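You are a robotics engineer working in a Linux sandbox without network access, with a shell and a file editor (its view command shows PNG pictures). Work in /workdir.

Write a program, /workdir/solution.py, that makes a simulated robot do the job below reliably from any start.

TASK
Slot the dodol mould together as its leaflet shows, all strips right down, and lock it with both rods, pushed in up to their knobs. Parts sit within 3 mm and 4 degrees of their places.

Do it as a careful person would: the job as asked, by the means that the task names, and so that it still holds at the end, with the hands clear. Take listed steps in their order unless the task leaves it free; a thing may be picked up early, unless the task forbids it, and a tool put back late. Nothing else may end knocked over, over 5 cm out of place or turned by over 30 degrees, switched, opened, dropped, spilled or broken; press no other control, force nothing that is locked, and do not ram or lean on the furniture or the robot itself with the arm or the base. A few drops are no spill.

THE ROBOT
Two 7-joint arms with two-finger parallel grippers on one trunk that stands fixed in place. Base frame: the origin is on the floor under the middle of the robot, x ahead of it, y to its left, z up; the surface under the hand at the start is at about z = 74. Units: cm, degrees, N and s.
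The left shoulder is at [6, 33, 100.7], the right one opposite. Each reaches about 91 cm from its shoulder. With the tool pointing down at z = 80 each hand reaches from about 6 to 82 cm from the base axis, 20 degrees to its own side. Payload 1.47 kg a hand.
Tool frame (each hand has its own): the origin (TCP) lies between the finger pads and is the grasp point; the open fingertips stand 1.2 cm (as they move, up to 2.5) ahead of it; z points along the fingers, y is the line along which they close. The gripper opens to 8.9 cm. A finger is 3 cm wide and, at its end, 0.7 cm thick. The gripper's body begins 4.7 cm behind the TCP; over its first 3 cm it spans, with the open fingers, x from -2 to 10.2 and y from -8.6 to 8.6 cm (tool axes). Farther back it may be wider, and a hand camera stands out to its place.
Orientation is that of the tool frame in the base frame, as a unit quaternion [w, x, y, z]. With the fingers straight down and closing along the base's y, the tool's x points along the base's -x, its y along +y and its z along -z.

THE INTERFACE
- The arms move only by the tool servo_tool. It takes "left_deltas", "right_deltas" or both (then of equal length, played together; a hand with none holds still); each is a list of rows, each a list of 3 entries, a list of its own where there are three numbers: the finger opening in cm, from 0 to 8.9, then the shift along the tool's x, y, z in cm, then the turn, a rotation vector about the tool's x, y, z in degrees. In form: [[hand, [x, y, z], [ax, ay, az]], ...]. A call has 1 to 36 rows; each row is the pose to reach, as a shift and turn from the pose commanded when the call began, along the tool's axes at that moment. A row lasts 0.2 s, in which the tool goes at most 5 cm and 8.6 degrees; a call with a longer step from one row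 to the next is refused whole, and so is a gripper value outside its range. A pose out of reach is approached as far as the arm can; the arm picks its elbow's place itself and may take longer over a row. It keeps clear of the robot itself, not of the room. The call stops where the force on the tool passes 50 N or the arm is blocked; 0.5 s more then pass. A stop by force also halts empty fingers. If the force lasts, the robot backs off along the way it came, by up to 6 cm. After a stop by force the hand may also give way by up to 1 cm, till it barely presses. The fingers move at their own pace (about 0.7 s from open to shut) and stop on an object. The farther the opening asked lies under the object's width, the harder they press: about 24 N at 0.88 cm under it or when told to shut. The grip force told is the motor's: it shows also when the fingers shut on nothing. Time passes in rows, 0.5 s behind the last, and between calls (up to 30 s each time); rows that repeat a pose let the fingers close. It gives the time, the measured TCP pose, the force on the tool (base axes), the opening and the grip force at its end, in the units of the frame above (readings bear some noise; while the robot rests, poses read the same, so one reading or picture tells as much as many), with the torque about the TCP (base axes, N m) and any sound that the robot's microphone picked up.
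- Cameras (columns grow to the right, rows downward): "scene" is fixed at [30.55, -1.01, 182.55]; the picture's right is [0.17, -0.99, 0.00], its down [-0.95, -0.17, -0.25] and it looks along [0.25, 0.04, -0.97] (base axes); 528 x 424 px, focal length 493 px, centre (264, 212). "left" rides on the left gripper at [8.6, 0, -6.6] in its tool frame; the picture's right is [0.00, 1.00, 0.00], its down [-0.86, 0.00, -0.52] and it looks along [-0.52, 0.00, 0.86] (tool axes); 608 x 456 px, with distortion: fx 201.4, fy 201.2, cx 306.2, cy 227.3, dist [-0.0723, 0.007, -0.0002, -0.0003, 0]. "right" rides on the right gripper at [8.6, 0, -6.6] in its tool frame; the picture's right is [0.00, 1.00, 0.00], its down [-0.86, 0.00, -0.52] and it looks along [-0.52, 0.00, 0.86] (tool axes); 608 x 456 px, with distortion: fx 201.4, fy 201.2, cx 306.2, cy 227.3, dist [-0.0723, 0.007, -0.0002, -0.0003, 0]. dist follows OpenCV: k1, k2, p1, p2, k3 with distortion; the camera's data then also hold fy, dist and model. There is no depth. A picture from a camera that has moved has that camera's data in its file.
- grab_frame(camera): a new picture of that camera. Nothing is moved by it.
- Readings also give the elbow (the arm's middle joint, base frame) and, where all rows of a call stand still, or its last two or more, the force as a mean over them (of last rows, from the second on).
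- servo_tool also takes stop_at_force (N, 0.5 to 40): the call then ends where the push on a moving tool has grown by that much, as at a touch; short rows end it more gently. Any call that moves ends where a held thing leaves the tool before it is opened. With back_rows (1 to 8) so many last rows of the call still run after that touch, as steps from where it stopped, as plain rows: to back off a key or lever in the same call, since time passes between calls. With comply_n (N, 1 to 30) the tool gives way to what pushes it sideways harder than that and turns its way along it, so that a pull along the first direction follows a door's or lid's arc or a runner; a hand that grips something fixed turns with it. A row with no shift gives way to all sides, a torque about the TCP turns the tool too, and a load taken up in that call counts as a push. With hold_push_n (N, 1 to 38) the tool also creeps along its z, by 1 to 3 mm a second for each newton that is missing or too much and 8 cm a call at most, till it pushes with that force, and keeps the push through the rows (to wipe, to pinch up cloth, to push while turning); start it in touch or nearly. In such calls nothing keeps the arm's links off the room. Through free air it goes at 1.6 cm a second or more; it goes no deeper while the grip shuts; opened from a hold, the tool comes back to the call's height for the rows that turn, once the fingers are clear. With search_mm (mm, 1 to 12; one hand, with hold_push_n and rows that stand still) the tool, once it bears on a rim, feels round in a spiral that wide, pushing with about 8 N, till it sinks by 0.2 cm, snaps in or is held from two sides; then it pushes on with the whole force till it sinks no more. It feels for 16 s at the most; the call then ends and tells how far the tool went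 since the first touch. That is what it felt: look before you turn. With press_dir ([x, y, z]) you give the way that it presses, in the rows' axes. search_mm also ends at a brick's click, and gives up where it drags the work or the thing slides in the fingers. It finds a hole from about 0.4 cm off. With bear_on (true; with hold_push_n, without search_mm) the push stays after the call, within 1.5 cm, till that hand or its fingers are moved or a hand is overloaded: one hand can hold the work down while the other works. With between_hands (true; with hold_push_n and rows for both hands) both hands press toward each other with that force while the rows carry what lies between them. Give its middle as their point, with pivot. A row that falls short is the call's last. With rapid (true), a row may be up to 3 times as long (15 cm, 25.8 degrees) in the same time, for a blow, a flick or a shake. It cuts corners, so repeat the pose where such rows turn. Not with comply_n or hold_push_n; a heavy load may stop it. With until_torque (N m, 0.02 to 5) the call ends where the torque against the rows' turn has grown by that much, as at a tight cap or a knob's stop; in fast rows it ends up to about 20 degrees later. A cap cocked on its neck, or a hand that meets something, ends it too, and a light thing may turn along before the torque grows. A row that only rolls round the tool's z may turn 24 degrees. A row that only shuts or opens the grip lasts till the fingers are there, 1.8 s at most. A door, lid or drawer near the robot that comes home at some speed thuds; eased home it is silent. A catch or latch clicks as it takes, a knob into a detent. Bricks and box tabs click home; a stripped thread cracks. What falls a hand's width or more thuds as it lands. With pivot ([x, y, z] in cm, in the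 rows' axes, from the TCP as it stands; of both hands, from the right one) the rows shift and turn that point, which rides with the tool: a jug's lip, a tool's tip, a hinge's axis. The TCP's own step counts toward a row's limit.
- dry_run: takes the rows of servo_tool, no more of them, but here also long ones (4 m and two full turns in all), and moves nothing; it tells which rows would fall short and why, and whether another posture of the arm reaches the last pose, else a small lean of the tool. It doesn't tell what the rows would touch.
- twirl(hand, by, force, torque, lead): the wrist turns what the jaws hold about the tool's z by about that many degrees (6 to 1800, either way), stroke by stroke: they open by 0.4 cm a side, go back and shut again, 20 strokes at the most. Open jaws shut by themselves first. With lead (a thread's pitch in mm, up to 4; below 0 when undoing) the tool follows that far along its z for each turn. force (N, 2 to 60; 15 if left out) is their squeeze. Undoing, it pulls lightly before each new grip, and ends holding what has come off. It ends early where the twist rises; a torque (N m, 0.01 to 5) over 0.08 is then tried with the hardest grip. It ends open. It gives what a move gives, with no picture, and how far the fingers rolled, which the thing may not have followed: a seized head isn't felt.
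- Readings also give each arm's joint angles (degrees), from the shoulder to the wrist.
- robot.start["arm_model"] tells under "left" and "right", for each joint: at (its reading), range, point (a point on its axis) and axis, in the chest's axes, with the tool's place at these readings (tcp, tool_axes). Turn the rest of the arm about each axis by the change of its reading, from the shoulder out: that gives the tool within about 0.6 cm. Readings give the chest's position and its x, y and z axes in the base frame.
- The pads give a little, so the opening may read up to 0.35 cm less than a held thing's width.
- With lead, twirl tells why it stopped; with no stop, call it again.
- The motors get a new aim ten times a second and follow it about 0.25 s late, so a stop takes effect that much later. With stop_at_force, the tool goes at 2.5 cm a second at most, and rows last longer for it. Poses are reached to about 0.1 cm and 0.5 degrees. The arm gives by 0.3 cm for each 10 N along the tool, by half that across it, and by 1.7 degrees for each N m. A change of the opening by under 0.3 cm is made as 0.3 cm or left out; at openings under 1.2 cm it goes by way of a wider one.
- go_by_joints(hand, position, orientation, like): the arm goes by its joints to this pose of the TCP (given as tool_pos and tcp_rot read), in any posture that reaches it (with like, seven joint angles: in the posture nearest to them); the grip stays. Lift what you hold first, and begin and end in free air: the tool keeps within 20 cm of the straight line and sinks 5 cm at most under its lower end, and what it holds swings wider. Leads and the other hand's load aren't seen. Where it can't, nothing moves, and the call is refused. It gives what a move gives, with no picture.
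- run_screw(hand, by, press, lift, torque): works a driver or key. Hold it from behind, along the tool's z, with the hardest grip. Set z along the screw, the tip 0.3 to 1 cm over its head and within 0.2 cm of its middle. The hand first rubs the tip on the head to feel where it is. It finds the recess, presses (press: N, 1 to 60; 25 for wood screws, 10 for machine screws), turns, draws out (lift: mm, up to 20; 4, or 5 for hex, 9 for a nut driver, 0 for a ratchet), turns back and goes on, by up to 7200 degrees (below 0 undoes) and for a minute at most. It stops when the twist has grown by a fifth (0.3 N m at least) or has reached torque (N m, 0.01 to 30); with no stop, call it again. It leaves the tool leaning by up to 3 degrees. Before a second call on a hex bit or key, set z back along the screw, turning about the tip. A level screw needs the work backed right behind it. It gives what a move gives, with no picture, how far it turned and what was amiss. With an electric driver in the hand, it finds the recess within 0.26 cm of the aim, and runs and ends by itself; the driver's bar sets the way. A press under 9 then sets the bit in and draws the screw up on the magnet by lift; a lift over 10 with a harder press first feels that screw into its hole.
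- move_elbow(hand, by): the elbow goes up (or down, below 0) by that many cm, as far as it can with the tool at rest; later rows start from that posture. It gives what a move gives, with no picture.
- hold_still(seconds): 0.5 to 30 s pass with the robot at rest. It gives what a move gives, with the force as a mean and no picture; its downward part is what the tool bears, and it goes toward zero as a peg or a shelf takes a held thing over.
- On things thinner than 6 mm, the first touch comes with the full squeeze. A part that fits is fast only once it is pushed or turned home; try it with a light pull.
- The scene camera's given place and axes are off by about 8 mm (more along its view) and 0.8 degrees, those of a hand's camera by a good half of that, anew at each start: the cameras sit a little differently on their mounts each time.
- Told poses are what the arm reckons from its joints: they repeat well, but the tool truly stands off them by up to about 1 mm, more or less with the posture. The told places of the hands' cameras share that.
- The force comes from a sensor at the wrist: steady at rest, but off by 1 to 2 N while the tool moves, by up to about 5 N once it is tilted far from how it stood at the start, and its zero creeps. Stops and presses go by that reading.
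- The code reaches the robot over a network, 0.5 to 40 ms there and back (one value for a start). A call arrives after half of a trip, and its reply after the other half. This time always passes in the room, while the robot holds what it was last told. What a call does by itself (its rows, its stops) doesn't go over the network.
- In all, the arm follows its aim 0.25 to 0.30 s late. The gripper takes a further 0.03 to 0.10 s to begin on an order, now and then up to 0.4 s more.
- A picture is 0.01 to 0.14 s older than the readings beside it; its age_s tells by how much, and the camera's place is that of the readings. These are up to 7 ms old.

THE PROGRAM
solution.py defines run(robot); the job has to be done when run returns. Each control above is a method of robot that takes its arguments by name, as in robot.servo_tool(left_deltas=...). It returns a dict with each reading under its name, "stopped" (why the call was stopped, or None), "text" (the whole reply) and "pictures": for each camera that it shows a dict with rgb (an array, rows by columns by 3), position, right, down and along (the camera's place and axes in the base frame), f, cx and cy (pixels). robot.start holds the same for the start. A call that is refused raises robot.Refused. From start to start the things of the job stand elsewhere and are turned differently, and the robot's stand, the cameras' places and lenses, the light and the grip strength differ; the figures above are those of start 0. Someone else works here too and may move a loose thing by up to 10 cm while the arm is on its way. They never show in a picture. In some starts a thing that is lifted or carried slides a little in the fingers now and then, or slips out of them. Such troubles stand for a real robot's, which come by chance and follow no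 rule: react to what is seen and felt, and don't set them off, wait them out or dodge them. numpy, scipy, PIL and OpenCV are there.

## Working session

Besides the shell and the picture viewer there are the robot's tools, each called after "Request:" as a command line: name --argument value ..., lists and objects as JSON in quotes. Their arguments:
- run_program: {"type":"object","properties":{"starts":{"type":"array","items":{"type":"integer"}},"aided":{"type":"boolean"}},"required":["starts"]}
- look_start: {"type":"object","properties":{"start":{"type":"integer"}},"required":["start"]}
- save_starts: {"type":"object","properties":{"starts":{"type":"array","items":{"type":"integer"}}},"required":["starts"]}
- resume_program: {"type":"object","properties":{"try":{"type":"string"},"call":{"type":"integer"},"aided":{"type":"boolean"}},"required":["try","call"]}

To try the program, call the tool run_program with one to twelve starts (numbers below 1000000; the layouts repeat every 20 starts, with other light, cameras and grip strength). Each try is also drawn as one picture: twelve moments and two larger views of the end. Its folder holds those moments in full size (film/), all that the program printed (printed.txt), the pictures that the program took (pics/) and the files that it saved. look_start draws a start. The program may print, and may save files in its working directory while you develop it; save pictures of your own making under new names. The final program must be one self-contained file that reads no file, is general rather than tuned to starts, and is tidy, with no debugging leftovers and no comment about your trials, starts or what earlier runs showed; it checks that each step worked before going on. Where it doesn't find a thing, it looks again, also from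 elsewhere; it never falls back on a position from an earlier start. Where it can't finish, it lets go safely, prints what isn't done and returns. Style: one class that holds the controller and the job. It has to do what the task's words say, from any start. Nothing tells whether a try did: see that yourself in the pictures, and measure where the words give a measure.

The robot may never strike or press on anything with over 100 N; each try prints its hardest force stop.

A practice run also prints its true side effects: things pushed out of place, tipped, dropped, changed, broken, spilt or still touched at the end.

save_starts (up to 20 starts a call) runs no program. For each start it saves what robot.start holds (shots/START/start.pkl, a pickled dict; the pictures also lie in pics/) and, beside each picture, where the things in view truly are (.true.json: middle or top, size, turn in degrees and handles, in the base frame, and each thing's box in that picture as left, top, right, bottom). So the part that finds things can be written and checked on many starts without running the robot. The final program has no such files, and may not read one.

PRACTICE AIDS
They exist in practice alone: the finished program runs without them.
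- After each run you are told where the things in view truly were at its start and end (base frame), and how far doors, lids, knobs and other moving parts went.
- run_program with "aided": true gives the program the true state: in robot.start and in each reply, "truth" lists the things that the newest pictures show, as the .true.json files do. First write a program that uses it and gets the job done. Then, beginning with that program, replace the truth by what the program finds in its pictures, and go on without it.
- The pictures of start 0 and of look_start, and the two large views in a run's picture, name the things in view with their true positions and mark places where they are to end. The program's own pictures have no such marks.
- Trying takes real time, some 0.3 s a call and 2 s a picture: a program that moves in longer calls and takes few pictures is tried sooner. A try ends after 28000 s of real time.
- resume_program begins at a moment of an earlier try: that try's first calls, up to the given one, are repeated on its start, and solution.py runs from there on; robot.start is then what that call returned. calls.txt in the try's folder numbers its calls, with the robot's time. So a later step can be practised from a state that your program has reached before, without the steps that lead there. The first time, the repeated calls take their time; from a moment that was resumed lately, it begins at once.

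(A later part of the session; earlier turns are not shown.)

```bash
cd /workdir && cat src/b_vision.py
```

```text
# ---------------------------------------------------------------- seeing

def camera_pose(picture):
    pose = np.eye(4)
    pose[:3] = np.column_stack([picture[key] for key in ("right", "down", "along", "position")])
    return pose


class View:
    """A hand camera's picture, with the camera's pose and the hands that stand in its way."""

    def __init__(self, picture, hand, mount, hands):
        self.hand, self.hands, self.lens, self.told = hand, hands, picture, camera_pose(picture)
        self.pose = self.told @ mount
        self.image = cv2.GaussianBlur(picture["rgb"].astype(np.float32), (0, 0), 0.6)
        self.colours = {}

    def shade(self, points):
        """The typical colour at these points, as redness, yellowness and brightness."""
        points = points[self.sees(points)]
        return np.median(shades(sample(self.image, self.project(points)[0][None])[0]), axis=0)

    def sort_colours(self, plate):
        """Tell how much each pixel looks like each material, given the shade of the base's plate."""
        red, yellow, bright = np.moveaxis(shades(self.image) - plate.astype(np.float32), -1, 0)
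        self.colours = {
            "brown": ramp(red - 0.3 * np.minimum(yellow, 0.1), 0.06, 0.11) * ramp(red, 0.48, 0.36) * ramp(bright, 0, -0.2),
            "red": ramp(red, 0.28, 0.45) * ramp(yellow - red, -0.15, -0.3),
            "white": ramp(yellow + red, -0.13, -0.22) * ramp(bright, -0.55, -0.15),
            "yellow": ramp(yellow - red, 0.03, 0.12) * ramp(bright, -1.0, -0.6),
            "tan": ramp(yellow, -0.13, -0.07) * ramp(red, 0.12, 0.06) * ramp(bright, -0.7, -0.4)}

    def project(self, points):
        """The pixels of these points, and which of them lie in the picture."""
        x, y, z = np.moveaxis(carry(inv(self.pose), points), -1, 0)
        depth = np.maximum(z, np.hypot(x, y) / 2.8)
        x, y = x / depth, y / depth
        k1, k2, p1, p2, k3 = self.lens["dist"]
        r = x * x + y * y
        scale = 1 + r * (k1 + r * (k2 + r * k3))
        u = (x * scale + 2 * p1 * x * y + p2 * (r + 2 * x * x)) * self.lens["f"] + self.lens["cx"]
        v = (y * scale + 2 * p2 * x * y + p1 * (r + 2 * y * y)) * self.lens["fy"] + self.lens["cy"]
        height, width = self.image.shape[:2]
        return np.stack([u, v], -1), (z > 1) & (u > 4) & (v > 4) & (u < width - 5) & (v < height - 5)

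    def sees(self, points, things=()):
        """Which of these points are in the picture and not behind a hand or one of the things."""
        seen = self.project(points)[1]
        for pose, boxes, margin in self.hands + [(t.pose, t.shape.boxes, -0.03) for t in things]:
            seen[seen] = ~hidden(self.pose[:3, 3], points[seen], pose, boxes, margin)
        return seen

    def amount(self, colour, points):
        """How many of these points are in sight and show a colour."""
        return sample(self.colours[colour], self.project(points)[0][None])[0] @ self.sees(points)

    def uncovered(self, things):
        """A mask that is 0 where the picture shows a hand or one of the things."""
        mask = np.ones(self.image.shape[:2], np.float32)
        for pose, boxes, margin in self.hands + [(t.pose, t.shape.boxes, 0.2) for t in things]:
            for low, high in boxes + [[-margin], [margin]]:
                axis = np.argmax(high - low)
                rims = corners([(low, np.where(np.arange(3) == axis, low, high))])
                steps = np.linspace(0, high - low, int(max(high - low) / 3) + 2) * np.eye(3)[axis]
                pixels, inside = self.project(carry(pose, rims + steps[:, None]))
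                for k in np.flatnonzero(inside[:-1].any(1) | inside[1:].any(1)):
                    hull = cv2.convexHull(pixels[k:k + 2].reshape(-1, 2).round().astype(np.int32))
                    cv2.fillConvexPoly(mask, hull, 0)
        return mask


def ramp(values, zero, one):
    return np.clip((values - zero) / (one - zero), 0, 1)


def shades(rgb):
    red, green, blue = np.moveaxis(np.log(rgb + 4), -1, 0)
    return np.stack([red - green, green - blue, green], -1)


def sample(image, pixels, how=cv2.INTER_LINEAR):
    return cv2.remap(image, pixels.astype(np.float32), None, how, borderMode=cv2.BORDER_REPLICATE)


def edge_probes(shape, pose, view, things, searching):
    """For each visible edge point: how it moves with the pose, and the edges that lie across it."""
    eye = carry(inv(pose), view.pose[:3, 3])
    points, tangents = rod_outline(eye) if shape is LOCKING_ROD else (shape.points, shape.tangents)
    seen = view.sees(carry(pose, points), things)
    if shape is not LOCKING_ROD:
        seen &= ~hidden(eye, points + 0.4 * unit(eye - points), np.eye(4), shape.boxes, 0.025)
    points, tangents = points[seen], tangents[seen]
    pixels = view.project(carry(pose, points))[0]
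    flow = (view.project(carry(pose, points[:, None] + 0.01 * np.eye(3)))[0] - pixels[:, None]) / 0.01
    along = np.einsum("ni,nij->nj", tangents, flow)
    clear = np.linalg.norm(along, axis=1) > 2.5
    if clear.sum() < 6:
        return None
    points, pixels, flow, along = points[clear], pixels[clear], flow[clear], unit(along[clear])
    across = along[:, ::-1] * [1, -1]
    by_shift = np.einsum("nij,nj->ni", flow, across)
    slopes = np.hstack([by_shift, np.radians(np.cross(points, by_shift))])

    offsets = np.arange(-49, 50) / 2 if searching else np.arange(-9, 10) / 2
    lines = pixels[:, None] + offsets[:, None] * across[:, None]
    before, middle, after = (sample(view.image, lines + step * along[:, None], cv2.INTER_CUBIC)
                             for step in (-1.2, 0, 1.2))
    profile = (before + middle + after) / 3
    rise = np.linalg.norm(profile[:, 2:] - profile[:, :-2], axis=2)
    slant = np.linalg.norm(after - before, axis=2)[:, 1:-1] / 2.4
    strength = rise ** 2 / (rise ** 2 + 4 * slant ** 2 + 25)
    if searching and shape.colour:
        match = grey_dilation(sample(view.colours[shape.colour], lines)[:, 1:-1], size=(1, 9))
        strength *= 0.5 + 0.5 * match
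    left, right = np.roll(rise, 1, 1), np.roll(rise, -1, 1)
    strength *= (rise >= left) & (rise > right)
    strength[:, [0, -1]] = 0
    places = offsets[1:-1] + 0.25 * np.clip((left - right) / np.minimum(left - 2 * rise + right, -1e-6), -1, 1)
    return slopes, strength, places


def search_step(slopes, strength, start, spread, rng):
    """The change of pose that puts the most points on edges: many random tries climb uphill."""
    chosen = rng.permutation(len(slopes))[:400]
    slopes, strength = slopes[chosen].astype(np.float32), strength[chosen]
    width, rows = strength.shape[1], np.arange(len(chosen)) * strength.shape[1]

    def scores(steps):
        places = np.clip(2 * steps.astype(np.float32) @ slopes.T + width / 2, 0, width - 1).astype(np.int32)
        return 300 * field[rows + places].mean(-1) - 0.5 * np.sum(((steps + start) / spread) ** 2, -1)

    steps = rng.normal(size=(5000, 6)) * spread * rng.uniform(0.3, 1.3, (5000, 1)) - start
    steps[0] = 0
    for blur, kept in ((1.6, 100), (1.2, 60), (1.0, 40), (0.8, 25), (0.6, 12)):
        bell = -0.5 * (np.arange(-10, 11)[None] / 2 / blur) ** 2
        field = np.exp(grey_dilation(np.log(strength + 0.02), structure=bell)).ravel()
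        steps = steps[np.argsort(-scores(steps))[:kept]]
        stride = np.linalg.cholesky(inv(3 * slopes.T @ slopes / len(slopes) / blur ** 2 + np.diag(4 / spread ** 2)))
        for _ in range(2):
            sizes = rng.uniform(0.3, 1.5, (kept, 12, 1)) * (np.arange(12) > 0)[:, None]
            tries = steps[:, None] + sizes * rng.normal(size=(kept, 12, 6)) @ stride.T
            steps = tries[np.arange(kept), scores(tries).argmax(1)]
    return steps[scores(steps).argmax()]


def fit(shape, guess, views, spread, things=(), searches=2):
    """Move a shape from a guessed pose until its edges lie on those in the pictures.

    `spread` is how far off the guess may be, along and about the shape's own axes. The result
    tells the pose, the number of edge points in sight, and the share of them that found an edge.
    """
    pose, spread, rng = guess, np.array(spread, float), np.random.default_rng(0)
    prior = np.diag(1 / spread ** 2)
    for stage in range(searches + 2):
        probes = [edge_probes(shape, pose, view, things, stage < searches) for view in views]
        if not any(probes):
            return Record(pose=guess, count=0, share=0.0, information=prior)
        slopes, strength, places = map(np.vstack, zip(*filter(None, probes)))
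        start, step, rows = untwist(inv(guess) @ pose), np.zeros(6), np.arange(len(slopes))
        if stage < searches:
            step = search_step(slopes, strength, start, spread, rng)
        for tolerance in (1.0, 0.8, 0.6, 0.6):
            misses = places - (slopes @ step)[:, None]
            merit = strength * np.exp(-0.5 * (misses / tolerance / 1.3) ** 2)
            miss, weight = misses[rows, merit.argmax(1)], merit.max(1)
            information = slopes.T @ (slopes * weight[:, None]) / 0.7 ** 2 + prior
            step = step + np.linalg.solve(information, slopes.T @ (weight * miss) / 0.7 ** 2 - prior @ (start + step))
        pose = pose @ twist(step)
    return Record(pose=pose, count=len(weight), share=weight.mean(), information=information)


def calibrate(views, base):
    """From several views of the base: its pose, and how each camera truly sits on its hand."""
    sightings = []
    for view in views:
        found = fit(BASE, base, [view], [0.8, 0.8, 0.7, 0.8, 0.8, 1.5])
        if found.count > 100 and found.share > SURE:
            doubt = inv(found.information) + np.diag(np.repeat([0.04, 0.08], 3) ** 2)
            sightings.append((view, inv(found.pose) @ view.pose, np.linalg.cholesky(inv(doubt)).T))
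    if any(sum(view.hand == hand for view, _, _ in sightings) < 3 for hand in HANDS):
        raise Setback("the cameras did not see the base well enough")

    def unpack(steps):
        return base @ twist(steps[:6]), dict(zip(HANDS, map(twist, steps[6:].reshape(2, 6))))

    def misfits(steps):
        pose, mounts = unpack(steps)
        return np.concatenate([steps / np.r_[3, 3, 0.1, 0.1, 0.1, 3, [0.5] * 12]] + [
            weights @ untwist(seen @ inv(view.told @ mounts[view.hand]) @ pose)
            for view, seen, weights in sightings])
    best = least_squares(misfits, np.zeros(18), loss="soft_l1", f_scale=2)
    log('calibration', len(sightings), np.linalg.norm(best.fun[18:].reshape(-1, 6), axis=1))  #DEV
    return unpack(best.x)


def colour_volume(views, colour, grid, known):
    """How well the pictures agree on a colour at each point of a grid, known things left out."""
    total, weight = 0, 0.25
    for view in views:
        pixels, inside = view.project(grid)
        pixels = pixels.reshape(-1, grid.shape[2], 2)
        free = sample(view.uncovered([t for t in known if colour in t.shape.pattern]), pixels)
        worth = free.reshape(inside.shape) * inside * (25 / np.linalg.norm(grid - view.pose[:3, 3], axis=-1)) ** 2
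        total, weight = total + worth * sample(view.colours[colour], pixels).reshape(inside.shape), weight + worth
    return (total / weight).astype(np.float32)


def likely_places(shape, views, middle, known):
    """Level poses at which a shape's pattern of colours fits the table best, the best first."""
    xs, ys = middle[0] + np.arange(-33, 27, GRID), middle[1] + np.arange(-66, 66, GRID)
    heights = middle[2] + np.array(shape.heights)
    grid = np.stack(np.meshgrid(heights, xs, ys, indexing="ij"), -1)[..., [1, 2, 0]]
    volumes = {colour: colour_volume(views, colour, grid, known) for colour in shape.pattern}
    maps = {colour: volume.max(0) ** 2 for colour, volume in volumes.items()}
    offsets = np.stack(np.meshgrid(*[np.arange(-70, 71) * GRID] * 2, [0], indexing="ij"), -1)[:, :, 0]
    headings, scores = np.arange(0, 360 if shape is LOCKING_ROD else 180, 2.5), []
    for heading in headings:
        x, y = np.moveaxis(carry(turn(z=-heading), offsets), -1, 0)[:2]
        score = 0
        for colour, patches in shape.pattern.items():
            kernel = 0
            for weight, (x0, x1), (y0, y1) in patches:
                patch = ramp(np.minimum(x - x0, x1 - x), -GRID / 2, GRID / 2) * ramp(
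                    np.minimum(y - y0, y1 - y), -GRID / 2, GRID / 2)
                kernel = kernel + weight * patch / patch.sum()
            score = score + cv2.filter2D(maps[colour], -1, kernel.astype(np.float32), borderType=cv2.BORDER_CONSTANT)
        scores.append(score)
    best, heading_at = np.max(scores, 0), headings[np.argmax(scores, 0)]
    while best.max() > 0.15:
        cell = np.unravel_index(best.argmax(), best.shape)
        pose = shift(xs[cell[0]], ys[cell[1]]) @ turn(z=heading_at[cell])
        x, y = np.moveaxis(carry(inv(pose), grid[0]), -1, 0)[:2]
        best[(np.abs(x) < 8) & (np.abs(y) < 1.8)] = 0
        on_line = (np.abs(x) < 8.5) & (np.abs(y) < 0.4)
        columns = next(iter(volumes.values()))[:, on_line] ** 4 + 1e-9
        slope, level = np.polyfit(x[on_line], heights @ columns / columns.sum(0), 1, w=columns.max(0) ** 0.25)
        yield pose @ shift(z=level) @ turn(y=-np.degrees(np.arctan(slope)))


def postures(shape, place):
    """The ways in which a shape may lie at a place, each with the doubt that is left about it."""
    if shape is BASE:
        return [(on_table(place) @ turn(z=angle), [1.2, 1.2, 0.5, 0.5, 0.5, 2.5]) for angle in (0, 90)]
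    if shape is LOCKING_ROD:
        return [(place, [0.7, 0.4, 0.8, 0.01, 3, 1.5])]
    sinks = {"white": (1.4, 0.2), "brown": (0.2, 1.0)}[shape.colour]
    return [(shift(z=-sinks[quarter % 2]) @ place @ turn(x=90 * quarter), [0.9, 0.6, 0.6, 12, 2.5, 2.5])
            for quarter in range(4)]


def colour_support(shape, pose, views, things):
    """How much of a part's surface is in sight, and the share of that which shows its colour."""
    points, normals, areas = shape.skin
    if shape.colour == "white":
        areas = areas * (normals @ pose[2, :3] > 0.6)
    seen_area = good_area = 1e-6
    for view in views:
        eye = carry(inv(pose), view.pose[:3, 3])
        facing = dot(normals, unit(eye - points))[:, 0] * areas
        seen = (facing > 0) & view.sees(carry(pose, points), things)
        if shape is not LOCKING_ROD:
            seen &= ~hidden(eye, points, np.eye(4), shape.boxes, 0)
        if seen.any():
            pixels = view.project(carry(pose, points[seen]))[0]
            seen_area += facing[seen].sum()
            good_area += facing[seen] @ sample(view.colours[shape.colour], pixels[None])[0]
    return seen_area, good_area / seen_area


def measure(shape, guess, views, spread, things=(), searches=2):
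    """Fit a shape, and judge by its edges and its colour whether it is really there.

    It is `sure` if both agree. It is `likely`, which will do for a thing that is expected there,
    if its edges are clear although shadow has taken its colour.
    """
    found = fit(shape, guess, views, spread, things, searches)
    area, found.coloured = colour_support(shape, found.pose, views, things) if shape.colour else (1, 1)
    found.shape, found.merit = shape, area * (found.coloured - 0.5) * found.share ** 2
    in_sight = found.count > 22 * min(len(views), 2)
    found.sure = in_sight and found.share > SURE and found.coloured > 0.55
    found.likely = found.sure or in_sight and found.share > 0.62 - 0.6 * min(found.coloured, 0.33)
    return found


def remeasure(part, views, things):
    """Measure a part near its known pose. A strip may well lie level, and right on the table."""
    if part.shape is LOCKING_ROD:
        upright = 0.15 if len(views) < 4 else 1
        spread = 0.3 * np.where(np.abs(part.pose[2, :3]) > 0.7, upright, 1)
        return measure(part.shape, part.pose, views, [*spread, 0.01, upright, 1], things)
    tries = [measure(part.shape, part.pose, views, [0.4, 0.3, 0.3, 6, 1.5, 1.5], things),
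             measure(part.shape, levelled(part.pose), views, [0.4, 0.3, 0.3, 1, 0.7, 0.7], things)]
    found, points = max(tries, key=lambda one: one.share), corners(part.shape.boxes)
    bedded = shift(z=TABLE - underside(levelled(found.pose), part.shape.boxes)) @ levelled(found.pose)
    if np.abs(carry(bedded, points) - carry(found.pose, points)).max() < 0.48:
        found.pose = bedded
    return found


def overlap(one, other):
    """Whether two things would have to fill the same space."""
    cores = [np.array([[boxes[:, 0].min(0), boxes[:, 1].max(0)]]) for boxes in (one.shape.boxes, other.shape.boxes)]
    parallel = abs(one.pose[:3, 0] @ other.pose[:3, 0]) > 0.95
    return parallel and clearance(one.pose, cores[0], other.pose, cores[1])[0] < -0.25


def find(shapes, number, views, middle, known):
    """Search the table for a number of things of these shapes, which share their colours."""
    tries = [measure(shape, guess, views, spread, known, 3) for shape in shapes
             for place in islice(likely_places(shape, views, middle, known), number + 1)
             for guess, spread in postures(shape, place)]
    DEBUG(tries)  #DEV
    found = []
    for best in sorted(tries, key=lambda one: -one.merit):
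        if best.sure and not any(overlap(best, other) for other in found):
            found.append(best)
    return found[:number]
```

```bash
cd /workdir && cat src/c_plan.py && cat src/z_dev.py
```

```text
# ---------------------------------------------------------------- planning

def ways_to_grip(shape):
    """A hand's poses in a part's frame, each with its cost and the width that it spans.

    A strip is best taken at its middle. A rod is best taken nearer its tip, with the camera that
    way too, which leaves room for the other hand at the knob.
    """
    rod = shape is LOCKING_ROD
    if rod:
        sides = [(roll, 0, 2 * ROD_RADIUS, (0.8, 0.5, 0.25)) for roll in range(0, 360, 20)]
        spots = [4.2, 2, 0, -2, -4.2, 10, -10]
    else:
        sides = [(roll, STRIP_HEIGHT / 2, shape.width, (1.9, 1.4, 1.0)) for roll in (0, 180)]
        sides += [(roll, shape.width / 2, STRIP_HEIGHT, (shape.width + 0.7, shape.width - 0.15)) for roll in (90, 270)]
        spots = [x for x in np.arange(-4, 5) * (LONG_WALL_AT + LONG_DIVIDER_AT) / 4
                 if abs(x) < shape.length / 2 - FINGER_HALF_WIDTH]
    ways = []
    for (roll, surface, width, depths), heading, lean in product(sides, (0, 180), (0, 12, 24, 36, 48, -15)):
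        hand, rolled = pointing(heading, lean) @ shift(z=-FINGERTIP), turn(x=roll)
        ahead, sine = np.cos(np.radians(heading)), np.sin(np.radians(abs(lean)))
        for (rank, depth), x in product(enumerate(depths), spots):
            if lean == 0 or depth > FINGER_HALF_WIDTH * sine:
                tip = x + ahead * (depth + FINGER_HALF_WIDTH * sine) * np.tan(np.radians(lean)) / 2
                awkward = abs(x - spots[0]) / 7 + heading / 400 if rod else abs(x) / 7
                ways.append((awkward + abs(lean) / 50 + rank / 2, width, rolled @ shift(tip, 0, surface - depth) @ hand))
        if rod and heading == 0 and 0 <= lean <= 36:
            tip = KNOB - ROD / 2 - 0.3 - FINGER_HALF_WIDTH * np.cos(np.radians(lean))
            ways.append((2 + lean / 50, 2 * KNOB_RADIUS, rolled @ shift(tip, 0, -1.1) @ hand))
    costs, widths, grips = map(np.array, zip(*ways))
    return Record(costs=costs, widths=widths, grips=grips)


def seats():
    """Each part's shape and its pose on the base, in the leaflet's order."""
    middle = FLOOR + STRIP_HEIGHT / 2
    lengthways = [(LONG_WALL, LONG_WALL_AT), (LONG_WALL, -LONG_WALL_AT),
                  (LONG_DIVIDER, LONG_DIVIDER_AT), (LONG_DIVIDER, -LONG_DIVIDER_AT)]
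    crossways = [(SHORT_WALL, SHORT_WALL_AT), (SHORT_WALL, -SHORT_WALL_AT), (SHORT_DIVIDER, SHORT_DIVIDER_AT),
                 (SHORT_DIVIDER, 0), (SHORT_DIVIDER, -SHORT_DIVIDER_AT)]
    places = [(shape, shift(x, 0, middle) @ turn(z=90)) for shape, x in lengthways]
    places += [(shape, shift(0, y, middle)) for shape, y in crossways]
    places += [(LOCKING_ROD, shift(x, ROD / 2 - KNOB - POST_OUTER, HOLE_HEIGHT) @ turn(z=90))
               for x in (LONG_WALL_AT, -LONG_WALL_AT)]
    return [Record(shape=shape, seat=seat, pose=None, done=False) for shape, seat in places]


def alike(shape):
    """The turns that leave a part looking the same."""
    if shape is LOCKING_ROD:
        return np.array([turn(x=angle) for angle in range(0, 360, 10)])
    return np.array([turn(), turn(z=180)])


def way_in(shape):
    """Where a part starts on its way into its seat, as a shift in the seat's frame."""
    return shift(x=KNOB - ROD - 1.5) if shape is LOCKING_ROD else shift(z=POST_TOP - FLOOR + 0.8)


def ends(shape):
    return np.array([[-shape.length / 2, 0, 0], [shape.length / 2, 0, 0]])


def meeting_places(middle):
    """Poses over the table in which a part may go from one hand to the other."""
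    turns = np.array([turn(z=yaw) @ turn(x=roll) for yaw in range(0, 360, 15) for roll in range(0, 360, 15)])
    return np.concatenate([shift(min(middle[0], 62) + ahead, middle[1] / 2, 92) @ turns for ahead in (0, -6)])


def strain(hand, tools, later, steepest=50):
    """The cost of holding a hand in each of some poses, and then in others; endless where it cannot."""
    ease = np.minimum(comfort(hand, tools), comfort(hand, later))
    upright = -tools[..., 2, 2] > np.cos(np.radians(steepest))
    return np.where((ease > 0) & upright, 1 - ease + 2 * np.abs(tools[..., 2, 1]), np.inf)


def cheapest(costs):
    """The indices of the costs that are not endless, the lowest first."""
    return np.argsort(costs)[:np.isfinite(costs).sum()]


def cheapest_pairs(costs):
    """The rows and columns of a table's costs that are not endless, the lowest first."""
    return zip(*np.unravel_index(cheapest(costs.ravel()), costs.shape))


def arm_balls(hand, tool):
    """The middles of balls that cover an arm from its gripper to its elbow."""
    arm = posture(hand, tool)
    return np.vstack([carry(tool, [[0, 0, -18], [0, 0, -WRIST_TO_TCP]]), np.linspace(arm.wrist, arm.elbow, 4)])


def arms_gap(hand, solids, other_solids):
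    """The gap between the two arms. Their solids, as (pose, boxes), begin with the grippers."""
    balls, other_balls = arm_balls(hand, solids[0][0]), arm_balls(OTHER[hand], other_solids[0][0])
    return min(np.linalg.norm(balls[:, None] - other_balls, axis=2).min() - 2 * ARM_RADIUS,
               *(distance(balls, *solid) - ARM_RADIUS for solid in other_solids),
               *(distance(other_balls, *solid) - ARM_RADIUS for solid in solids),
               *(clearance(*mine, *theirs).min() for mine in solids for theirs in other_solids))


def glide(start, goal, stride=2.5):
    """Even steps on the straight way from one pose to another."""
    way = untwist(inv(start) @ goal)
    count = int(max(np.linalg.norm(way[:3]) / stride, np.linalg.norm(way[3:]) / 8)) + 1
    return [start @ twist(way * share) for share in np.arange(1, count + 1) / count]


def through(poses):
    """The longest steps that the arm takes, from the first of some poses through all the others."""
    return [step for start, goal in zip(poses, poses[1:]) for step in glide(start, goal, 4.6)]


def sweep(hand, start, goal, bulge):
    """Steps from one pose to another, in which the wrist's angles change evenly and its way bulges."""
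    first, last = (np.r_[arm.wrist, arm.bend, arm.swing, arm.roll] for arm in (posture(hand, start), posture(hand, goal)))
    count = int(np.abs((last - first) / [3.5, 3.5, 3.5, 6, 6, 7]).max() + np.linalg.norm(bulge)) + 1
    states = [first + share * (last - first) + 4 * share * (1 - share) * np.r_[bulge, 0, 0, 0]
              for share in np.arange(1, count) / count]
    return through([start] + [tool_pose(hand, state[:3], *state[3:]) for state in states] + [goal])


def patch(pose, half_x, half_y, height):
    """A grid of points on a level rectangle."""
    return carry(pose, list(product(np.linspace(-half_x, half_x, 15), np.linspace(-half_y, half_y, 15), [height])))


# ---- development hooks
import pickle, time
np.set_printoptions(precision=2, suppress=True, linewidth=200)
_LOG = open('log.txt', 'w'); _VIEWS = []; _JOB = []
NM = {'mould base': BASE, 'long mould wall': LONG_WALL, 'long divider': LONG_DIVIDER, 'short mould wall': SHORT_WALL,
      'short divider': SHORT_DIVIDER, 'locking rod': LOCKING_ROD}
def log(*a):
    print('%5.1f' % (_JOB[0].reading['time_s'] if _JOB else 0), *a, file=_LOG, flush=True)
def DEBUG(tries): pass
def keep(job, view):
    p = dict(view.lens); p['rgb'] = cv2.imencode('.png', p['rgb'])[1]
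    _VIEWS.append(dict(hand=view.hand, pic=p, hands=view.hands, mount=job.mount[view.hand], plate=job.plate.get(view.hand),
                       things=[(t.shape.name, t.pose) for t in job.things()] if job.base else [], time=job.reading['time_s'],
                       held={h: (l.shape.name, job.tool(h) @ l.place) for h, l in job.held.items() if l}, truth=job.robot.truth))
    log('  pic', len(_VIEWS) - 1, view.hand, 'call', job.robot.calls)
def report(job, tag, things):
    for t in things:
        c = [(np.linalg.norm(t.pose[:2, 3] - x['centre'][:2]), x) for x in job.robot.seen.values() if NM[x['name']] is t.shape]
        x = min(c, key=lambda a: a[0])[1] if c else None
        e = t.pose[:3, 3] - x['centre'] if x else np.zeros(3); tl = np.degrees(np.arccos(np.clip(t.pose[2, 2], -1, 1)))
        if t.shape.colour is None: e[2] = 0
        bad = x and (np.abs(e).max() > .17 or t.shape is not LOCKING_ROD and abs(tl - x['tilt']) > 3)
        log(' ', tag, t.shape.name, t.pose[:3, 3], 'yaw %.1f tilt %.0f' % (bearing(t.pose[:, 0]), tl), 'share %.2f' % getattr(t, 'share', 0), ('BAD %s tilt %s' % (e, x['tilt'])) if bad else '')
class Spy:
    def __init__(self, robot): self.robot = robot; self.start = robot.start; self.Refused = robot.Refused; self.truth = None; self.seen = {}; self.calls = 0
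    def __getattr__(self, name):
        def call(**kw):
            r = getattr(self.robot, name)(**kw); self.calls += 1
            if name == 'grab_frame' and 'truth' in r:
                self.truth = r['truth']; self.seen.update({tuple(t['centre']): t for t in r['truth'] if t['name'] in NM})
            return r
        return call
def run(robot):
    job = MouldAssembly(Spy(robot)); _JOB.append(job); t0 = time.process_time()
    try: job.run()
    except Setback as e: log('SETBACK', e)
    finally:
        log('cpu %.0f' % (time.process_time() - t0)); pickle.dump(_VIEWS, open('views.pkl', 'wb'))
```

```bash
cd /workdir && sed -n 1,430p src/d_job.py
```

```text
class MouldAssembly:
    """The robot's controller and the job."""

    def __init__(self, robot):
        self.robot, self.reading = robot, robot.start
        self.aim = {hand: self.tool(hand) for hand in HANDS}
        self.opening = dict.fromkeys(HANDS, WIDE_OPEN)
        self.held = dict.fromkeys(HANDS)
        self.mount = dict.fromkeys(HANDS, np.eye(4))
        self.plate, self.base, self.depth = {}, None, None
        self.keep_out = np.array([TRUNK])
        self.seats, self.loose, self.tried = seats(), [], []
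        self.ways = {shape: ways_to_grip(shape) for shape in {seat.shape for seat in self.seats}}

    # ------------------------------------------------------------ moving

    def tool(self, hand):
        pose = shift(*self.reading[hand + "_tool_pos"])
        pose[:3, :3] = Rotation.from_quat(np.roll(self.reading[hand + "_tcp_rot"], -1)).as_matrix()
        return pose

    def gap(self, hand):
        return self.reading[hand + "_finger_gap"]

    def play(self, hand, path, **options):
        """Run a hand through a list of poses. Tells whether it was stopped or fell short on the way."""
        for first in range(0, len(path), 21):
            poses = path[first:first + 21]
            if first:
                poses = through([self.aim[hand], poses[0]]) + poses[1:]
            steps = [untwist(inv(self.aim[hand]) @ pose).tolist() for pose in poses]
            rows = [[float(self.opening[hand]), step[:3], step[3:]] for step in steps]
            self.reading = self.robot.servo_tool(**{hand + "_deltas": rows}, **options)
            lag = untwist(inv(poses[-1]) @ self.tool(hand))
            astray = self.reading["stopped"] or np.linalg.norm(lag[:3]) > 0.17 or np.linalg.norm(lag[3:]) > 0.65
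            self.aim[hand] = self.tool(hand) if astray else poses[-1]
            if astray: log('   astray', hand, lag, self.reading["stopped"], self.reading[hand + "_wrist_force"], self.gap(hand))  #DEV
            self.check_loads()
            if self.reading["stopped"] or np.linalg.norm(lag[3:]) > 3 or np.linalg.norm(lag[:3]) > 1:
                return True
        return False

    def check_loads(self):
        for hand, load in self.held.items():
            if load and self.gap(hand) < max(load.gap - 0.5, 0.6 * load.gap - 0.05):
                self.held[hand] = None
                raise Setback(f"a {load.shape.name} slipped out of the fingers")

    def go(self, hand, goal):
        """Move straight to a pose nearby. An arm that was pressing on something takes two goes."""
        for _ in range(2):
            if not self.play(hand, glide(self.aim[hand], goal) + [goal]):
                return
            if self.reading["stopped"]:
                break
        raise Setback(f"the {hand} hand was held up on its way")

    def nudge(self, hand, position):
        """Bring a hand exactly to a position nearby, and leave its orientation alone."""
        for _ in range(3):
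            miss = position - self.tool(hand)[:3, 3]
            if np.abs(miss @ self.aim[hand][:3, :3]).max() > 0.055:
                self.go(hand, shift(*miss) @ self.aim[hand])

    def feel(self, hand, goal, force):
        """Move straight toward a pose until something is touched. Tells whether it was."""
        return self.play(hand, glide(self.aim[hand], goal, stride=0.3), stop_at_force=force)

    def set_fingers(self, hand, opening):
        self.opening[hand] = opening
        self.play(hand, [self.aim[hand]] * 2)

    def solids(self, hand, tool):
        """The boxes of a hand and of what it holds, for the hand in a given pose."""
        load = self.held[hand]
        if load:
            return [(tool, hand_boxes(load.gap)), (tool @ load.place, load.shape.boxes)]
        return [(tool, hand_boxes(self.opening[hand]))]

    def lowest(self, hand, tool):
        return min(underside(*solid) for solid in self.solids(hand, tool))

    def raised(self, hand, tool, height=SAFE_HEIGHT):
        """A hand's pose, lifted till the hand and its load are over a height."""
        return shift(z=max(height - self.lowest(hand, tool), 0)) @ tool

    def room(self, hand, tool, other_tool=None):
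        """The least gap from a hand in this pose to the other arm, the trunk and what stands behind the work."""
        other, mine = OTHER[hand], self.solids(hand, tool)
        theirs = self.solids(other, self.tool(other) if other_tool is None else other_tool)
        return min(arms_gap(hand, mine, theirs), *(clearance(*solid, np.eye(4), self.keep_out).min() for solid in mine))

    def route(self, hand, goal):
        """A path up, over everything on the table and down again, or None if there is no room."""
        start = self.aim[hand]
        over_start, over_goal = self.raised(hand, start), self.raised(hand, goal)
        needed = min(1.5, self.room(hand, start) - 0.3, self.room(hand, goal) - 0.3)
        reach = max(FULL_REACH, *posture(hand, np.array([over_start, over_goal])).reach) + 0.3
        for back, aside, up in sorted(product((0, 8, 16, 24), (0, 10, 20), (0, 8)), key=sum):
            across = sweep(hand, over_start, over_goal, (-back, SIDE[hand] * aside, up))
            sags, steps = np.array([SAFE_HEIGHT - 1 - self.lowest(hand, pose) for pose in across]), np.arange(len(across))
            lifts = np.max(sags - 1.5 * np.abs(steps[:, None] - steps), axis=1).clip(0)
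            across = through([over_start] + [shift(z=lift) @ pose for lift, pose in zip(lifts, across)] + [over_goal])
            path = glide(start, over_start) + across + glide(over_goal, goal)
            if posture(hand, np.array(across)).reach.max() < reach and all(self.room(hand, pose) > needed for pose in path):
                return path
        return None

    def travel(self, hand, goal):
        """Bring a hand to a pose anywhere, with the other one making way if it must."""
        other = OTHER[hand]
        if not self.held[hand] and self.winding(hand) > 90:
            self.unwind(hand)
        for attempt in range(3):
            path = self.route(hand, goal) if self.held[other] or self.room(hand, goal) > 1.5 else None
            if not path and not self.held[other]:
                self.follow(other, self.route(other, self.rest(other)))
                path = self.route(hand, goal)
            if not path:
                self.follow(hand, self.route(hand, self.rest(hand)))
                path = self.route(hand, goal)
            self.follow(hand, path)
            lag = untwist(inv(goal) @ self.tool(hand))
            if np.linalg.norm(lag[:3]) < 0.7 and np.linalg.norm(lag[3:]) < 1.5 and (attempt or self.winding(hand) < 150):
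                return
            self.unwind(hand)
            if attempt and not self.held[other]:
                self.swing(hand, self.raised(hand, goal, SAFE_HEIGHT + 10))
        raise Setback(f"the {hand} arm did not reach its pose")

    def follow(self, hand, path):
        if not path:
            raise Setback(f"there is no room for the {hand} arm to move")
        if self.play(hand, path + [path[-1]]) and self.reading["stopped"]:
            raise Setback(f"the {hand} arm was stopped: {self.reading['stopped']}")

    def rest(self, hand):
        return shift(54, SIDE[hand] * 47, 98) @ pointing(-SIDE[hand] * 60 * bool(self.held[hand]), 0)

    def winding(self, hand):
        """How far an arm has wound itself up: its joints drift against each other as the hand turns."""
        return np.abs(np.take(self.reading[hand + "_joint angles"], [0, 2, 4]) * [1, 1, 0.85]).max()

    def unwind(self, hand):
        """Bring an arm back to its resting pose, in its plain posture."""
        log('UNWIND', hand, self.reading[hand + "_joint angles"])  #DEV
        self.follow(hand, self.route(hand, self.rest(hand)))
        self.swing(hand, self.rest(hand))
        log('   unwound', self.reading[hand + "_joint angles"])  #DEV

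    def swing(self, hand, goal):
        """Go by the joints to a pose high in the air, with the elbow up."""
        arm = posture(hand, goal)
        ahead = -SIDE[hand] * bearing(arm.wrist - SHOULDER[hand])
        self.reading = self.robot.go_by_joints(
            hand=hand, position=goal[:3, 3].tolist(),
            orientation=np.roll(Rotation.from_matrix(goal[:3, :3]).as_quat(), 1).tolist(),
            like=np.array([ahead, 15, 0, 110, -SIDE[hand] * arm.swing, arm.bend, SIDE[hand] * arm.roll]).tolist())
        self.aim[hand] = self.tool(hand)
        self.check_loads()

    # ------------------------------------------------------------ looking

    def placed(self):
        return [seat for seat in self.seats if seat.pose is not None]

    def things(self, but=None):
        """Everything on the table whose place is known."""
        return [thing for thing in [self.base] + self.placed() + self.loose if thing is not but]

    def snap(self, hand):
        picture = self.robot.grab_frame(camera=hand)["pictures"][hand]
        margin = 0.15 if self.plate else 0.7
        hands = [(self.tool(hand), hand_boxes(self.gap(hand))[:-1], margin),
                 (self.tool(OTHER[hand]), hand_boxes(self.gap(OTHER[hand])), margin + 0.2)]
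        view = View(picture, hand, self.mount[hand], hands)
        if self.plate:
            view.sort_colours(self.plate[hand])
        keep(self, view)  #DEV
        return view

    def vantage(self, hand, points, eyes, worth, like=None):
        """A hand's pose that puts its camera at one of the eyes, with all the points in sight."""
        turns = np.array([pointing(heading, lean) for heading in range(0, 360, 15) for lean in (0, 15, 30, 45)])
        tools = np.repeat(turns[None], len(eyes), 0)
        tools[..., :3, 3] = np.asarray(eyes)[:, None] - turns[:, :3, :3] @ CAMERA[:3, 3]
        cameras = tools @ CAMERA
        rays = (points - cameras[..., None, :3, 3]) @ cameras[..., :3, :3]
        x, y = np.moveaxis(rays[..., :2] / np.maximum(rays[..., 2:], 0.1), -1, 0)
        framed = (np.abs(x) < 1.35) & (y > -1.0) & (y < np.where(np.abs(x) < 0.3, 0.6, 0.1))
        like = self.aim[hand] if like is None else like
        turning = np.arccos(np.clip((np.einsum("nij,ij->n", turns[:, :3, :3], like[:3, :3]) - 1) / 2, -1, 1))
        ease = comfort(hand, tools)
        merits = np.reshape(worth, (-1, 1)) + 2 * framed.mean(-1) + 0.2 * ease - 0.15 * turning
        order = cheapest(np.where(ease > 0.5, -merits, np.inf).ravel())[:2500]
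        blockers = self.solids(OTHER[hand], self.tool(OTHER[hand]))[:1] * bool(self.held[OTHER[hand]])
        best, best_merit = None, -99
        for tool, eye, merit in zip(*(a[order] for a in (
                tools.reshape(-1, 4, 4), cameras[..., :3, 3].reshape(-1, 3), merits.ravel()))):
            if merit <= best_merit:
                break
            merit -= sum(2 * hidden(eye, points, pose, boxes, 0.3).mean() for pose, boxes in blockers)
            if merit > best_merit and self.lowest(hand, tool) > SAFE_HEIGHT - 0.5 and self.has_room(hand, tool):
                best, best_merit = tool, merit
        if best is None:
            raise Setback(f"the {hand} hand has nowhere to look from")
        return best

    def has_room(self, hand, tool):
        load = self.held[OTHER[hand]]
        if load:
            return all(self.room(hand, tool, other_tool) > 2.5 for other_tool in [None] + load.next_poses)
        return clearance(tool, hand_boxes(WIDE_OPEN), np.eye(4), self.keep_out).min() > 1

    def look(self, hand, points, eye, like=None):
        """Take a picture of some points from a place, or from as near to it as the arm gets."""
        offsets = np.array(list(product((0, -4, -8, -14, 4), (0, 5, -5, 10, -10), (0, 4))))
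        self.opening[hand] = WIDE_OPEN
        self.travel(hand, self.vantage(hand, points, eye + offsets, -np.linalg.norm(offsets, axis=1) / 20, like))
        return self.snap(hand)

    def watch(self, hand, points, across):
        """Take a picture of some points from close by, looking along a direction as well as can be."""
        middle = points.mean(0)
        eyes = np.array([middle + distance * (turn(z=around) @ turn(y=-up))[:3, 0] for around in range(0, 360, 20)
                         for up in (25, 35, 45, 60, 80) for distance in (13, 17, 22, 28)])
        rays = points - eyes[:, None]
        worth = np.mean(np.abs(unit(rays) @ across) * 20 / np.linalg.norm(rays, axis=2), axis=1)
        self.opening[hand] = WIDE_OPEN
        self.travel(hand, self.vantage(hand, points, eyes, worth))
        return self.snap(hand)

    def move_base(self, pose):
        """Take note of the base's place. The leaflet and other tall things stand behind it."""
        self.base.pose = on_table(pose)
        for seat in self.placed():
            seat.pose = self.base.pose @ seat.seat
        self.depth = max(self.depth or pose[0, 3] + 18, pose[0, 3] + 15)
        self.keep_out = np.array([TRUNK] + [span((self.depth + behind, 150), (-99, 99), (0, TABLE + height))
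                                            for behind, height in ((0, 8), (3, 30))])

    def follow_base(self, views, things=()):
        """Measure the base afresh, and put each view in its exact place against it."""
        around = self.placed() + list(things)
        found = measure(BASE, self.base.pose, views, [0.5, 0.5, 0.05, 0.05, 0.05, 1], around)
        log('   base', found.count, '%.2f' % found.share, untwist(inv(self.base.pose) @ found.pose))  #DEV
        if not found.sure:
            raise Setback("the base is not where it was")
        self.move_base(found.pose)
        for view in views:
            own = measure(BASE, self.base.pose, [view], [0.1, 0.1, 0.1, 0.2, 0.2, 0.2], around, 1)
            log('    view', view.hand, own.count, '%.2f' % own.share, untwist(inv(self.base.pose) @ own.pose))  #DEV
            if own.sure:
                view.pose = self.base.pose @ inv(own.pose) @ view.pose

    def find_base(self):
        """Find the base, use it to calibrate the hands' cameras, and see which end bears the brass caps."""
        middle, views = np.array([62, 0, TABLE]), []
        for ahead, aside, hand in product((44, 54, 36), (22, 36), HANDS):
            self.travel(hand, shift(ahead, SIDE[hand] * aside, 101) @ pointing(0, 22))
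            views.append(self.snap(hand))
            views[-1].sort_colours(views[-1].shade(patch(shift(*middle), 20, 45, 0)) + PLATE_OVER_TABLE)
            found = find([BASE], 1, views[-1:], middle, [])
            if found:
                break
        else:
            raise Setback("the base was not found")
        self.base = Record(shape=BASE, pose=None)
        self.move_base(found[0].pose)
        middle = self.base.pose[:3, 3]
        outline = carry(self.base.pose, list(product((-8, 8), (-12, 12), [4])))
        for hand in HANDS:
            outward = bearing(middle - SHOULDER[hand])
            for roll, lean, eye in ((-70, 15, (-3, 6, 24)), (0, 30, (-6, 0, 22)), (70, 15, (0, -3, 24))):
                views.append(self.look(hand, outline, middle + np.multiply(eye, [1, SIDE[hand], 1]),
                                       pointing(outward + SIDE[hand] * roll, lean)))
        pose, self.mount = calibrate(views, self.base.pose)
        for view in views:
            view.pose = view.told @ self.mount[view.hand]
        self.plate = {hand: np.median([view.shade(patch(pose, 8, 8, FLOOR)) for view in views[-6:] if view.hand == hand], 0)
                      for hand in HANDS}
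        for view in views:
            view.sort_colours(self.plate[view.hand])
        caps = [(x + aside, (POST_OUTER + CAP_OUTER) / 2, POST_TOP)
                for x in (-LONG_WALL_AT, LONG_WALL_AT) for aside in (-0.6, 0, 0.6)]
        self.move_base(max(pose, pose @ turn(z=180),
                           key=lambda way: sum(view.amount("yellow", carry(way, caps)) for view in views)))
        log('calibrated', untwist(pose), [untwist(m) for m in self.mount.values()])  #DEV

    def overlook(self, hand, spots, step):
        """Pictures from above of places beside the base. Each step shifts the points of view."""
        views = []
        for aside, ahead in spots:
            spot = shift(*self.base.pose[:3, 3]) @ shift((0, -4, 3)[step % 3], SIDE[hand] * (aside + 4 * (step % 2)))
            views.append(self.look(hand, carry(spot, list(product((-13, 12), (-8, 8), [2]))),
                                   carry(spot, [ahead, 0, 26]), pointing(0, 20)))
        return views

    def recover_base(self, views):
        """Find the base again, wherever it has been pushed."""
        found = measure(BASE, self.base.pose, views, [0.5, 0.5, 0.05, 0.05, 0.05, 1], self.placed())
        found = [found] if found.sure else find([BASE], 1, views, self.base.pose[:3, 3], [])
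        if not found:
            raise Setback("the base was not found")
        self.move_base(found[0].pose @ turn(z=0 if found[0].pose[:3, 0] @ self.base.pose[:3, 0] > 0 else 180))

    def survey(self, step):
        """Look over the whole table, and find all that is not yet in its seat."""
        views = [view for hand in HANDS for view in self.overlook(hand, ((8, 3), (22, -7), (35, 3), (49, -5)), step)]
        self.recover_base(views)
        middle, self.loose = self.base.pose[:3, 3], []
        for seat in self.seats:
            if seat.pose is None:
                seat.pose = self.base.pose @ seat.seat
                if self.misfit(seat, views) is None:
                    seat.pose = None
        for shapes in ([LONG_WALL, SHORT_WALL], [LONG_DIVIDER, SHORT_DIVIDER], [LOCKING_ROD]):
            number = sum(seat.shape in shapes and seat.pose is None for seat in self.seats)
            self.loose += find(shapes, number, views, middle, self.things()) if number else []
        for part in self.loose:
            part.pose = remeasure(part, views, self.things(but=part)).pose
        report(self, 'survey', self.things())  #DEV

    # ------------------------------------------------------------ choosing grips

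    def fits(self, tool, width, slack, more=(), margin=0.1):
        """Whether a hand in this pose, shut on a width or opened by some slack, touches nothing."""
        solids = [(thing.pose, thing.shape.boxes) for thing in self.things()]
        solids += [(np.eye(4), self.keep_out), slab(TABLE), *more]
        boxes = np.vstack([hand_boxes(width + slack), hand_boxes(width + 0.7)[:2]])
        return all(clearance(tool, boxes, *solid).min() > margin for solid in solids)

    def seatings(self, hand, seat, grips, widths, margin=0.15):
        """For each grip, the cost of seating the part with it, and the part's pose on the base."""
        costs, poses = np.full(len(grips), np.inf), np.array([seat.seat] * len(grips))
        useful = np.flatnonzero((seat.shape is not LOCKING_ROD) | (grips[:, 0, 3] < KNOB - ROD / 2))
        turned = alike(seat.shape)[:, None] @ grips[useful]
        home = self.base.pose @ seat.seat
        strains = strain(hand, home @ turned, home @ way_in(seat.shape) @ turned)
        for k, best, cost in zip(useful, strains.argmin(0), strains.min(0)):
            poses[k] = seat.seat @ alike(seat.shape)[best]
            part = self.base.pose @ poses[k]
            if np.isfinite(cost) and self.fits(part @ grips[k], widths[k], LEAVING, [(part, seat.shape.boxes)], margin):
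                costs[k] = cost
        return costs, poses

    def meetings(self, giver, shape, grip, width, costs):
        """The grips with which the other hand can take a part over: their cost, number and the part's pose."""
        ways, taker, back = self.ways[shape], OTHER[giver], shift(z=-8)
        poses = meeting_places(self.base.pose[:3, 3])
        strains = strain(giver, poses @ grip, poses @ grip @ back, 65)
        poses, strains = poses[np.isfinite(strains)], strains[np.isfinite(strains)]
        giving = hand_boxes(width + PASSING)
        for k in cheapest(costs):
            other, taking = ways.grips[k], hand_boxes(ways.widths[k] + PASSING)
            pairs = (grip, other), (grip @ back, other), (grip, other @ back)
            if all(clearance(mine, giving, theirs, taking).min() > 1.3 for mine, theirs in pairs):
                both = strains + strain(taker, poses @ other, poses @ other @ back, 65)
                for n in cheapest(both)[:10]:
                    if all(arms_gap(giver, [(poses[n] @ mine, giving)], [(poses[n] @ theirs, taking)]) > 1
                           for mine, theirs in pairs):
                        yield costs[k] + both[n], k, poses[n]
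                        break

    def handover_plan(self, giver, shape, grip, width, seating, count):
        """The first of so many handovers that end with a grip that seats the part, or None."""
        ways, taker = self.ways[shape], OTHER[giver]
        if np.isinf(seating[taker if count == 1 else giver]).all():
            return None
        meetings = self.meetings(giver, shape, grip, width, seating[taker] if count == 1 else ways.costs)
        for _, k, pose in sorted(islice(meetings, 40 if count == 1 else 12)):
            if count == 1 or self.handover_plan(taker, shape, ways.grips[k], ways.widths[k], seating, 1):
                return k, pose
        return None

    def seating_costs(self, seat):
        ways = self.ways[seat.shape]
        return {hand: ways.costs + self.seatings(hand, seat, ways.grips, ways.widths)[0] for hand in HANDS}

    def pick_plan(self, seat, seating):
        """The part, the hand and the grip that fill a seat with the fewest handovers."""
        ways = self.ways[seat.shape]
        choices = list(product([part for part in self.loose if part.shape is seat.shape], HANDS))
        if not choices:
            raise Setback(f"no {seat.shape.name} was found")
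        tools = np.array([part.pose @ ways.grips for part, _ in choices])
        costs = np.array([strain(hand, some, shift(z=7) @ some) for (_, hand), some in zip(choices, tools)])
        for spot in self.tried:
            costs += 0.6 * (np.linalg.norm(tools[..., :3, 3] - spot, axis=-1) < 1.2)

        def picks(costs):
            for choice, k in cheapest_pairs(costs):
                part, hand = choices[choice]
                under = [slab(underside(part.pose, part.shape.boxes) - 0.25)]
                if all(self.fits(tools[choice, k] @ shift(z=-back), ways.widths[k], TAKING, under) for back in (0, 2)):
                    yield part, hand, k

        for part, hand, k in picks(costs + [seating[hand] for _, hand in choices]):
            return part, hand, k
        for count in (1, 2):
            for part, hand, k in islice(picks(costs + ways.costs), 25):
                if self.handover_plan(hand, seat.shape, ways.grips[k], ways.widths[k], seating, count):
                    return part, hand, k
        for part, _ in choices:
            if abs(part.pose[2, 1]) > 0.7 or not any(picks(costs)):
                self.drag(part)
        raise Setback(f"no {seat.shape.name} can be gripped where it lies")

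    # ------------------------------------------------------------ taking parts

    def relocate(self, part, views):
        found = remeasure(part, views, self.things(but=part))
        log('   relocate', part.shape.name, found.count, '%.2f %.2f' % (found.share, found.coloured), untwist(inv(part.pose) @ found.pose))  #DEV
        if not found.likely:
            raise Setback(f"a {part.shape.name} is not where it was")
        part.pose = found.pose

    def sight(self, hand, views):
        """Measure how a part sits between the fingers, in which it may have slid or swung."""
        load, tool = self.held[hand], self.tool(hand)
        squeezed = np.abs(load.place[1, :3])
        spread = np.r_[0.7 - 0.5 * squeezed, 0.8 + 2.5 * squeezed]
        spread[3] *= 0.01 if load.shape is LOCKING_ROD else 1
        tries = []
        for swing in (0, 6, -6, 13, -13, 22, -22):
            tries.append(measure(load.shape, tool @ turn(y=swing) @ load.place, views, spread, self.things()))
            if tries[0].likely and tries[0].share > 0.5:
                break
```

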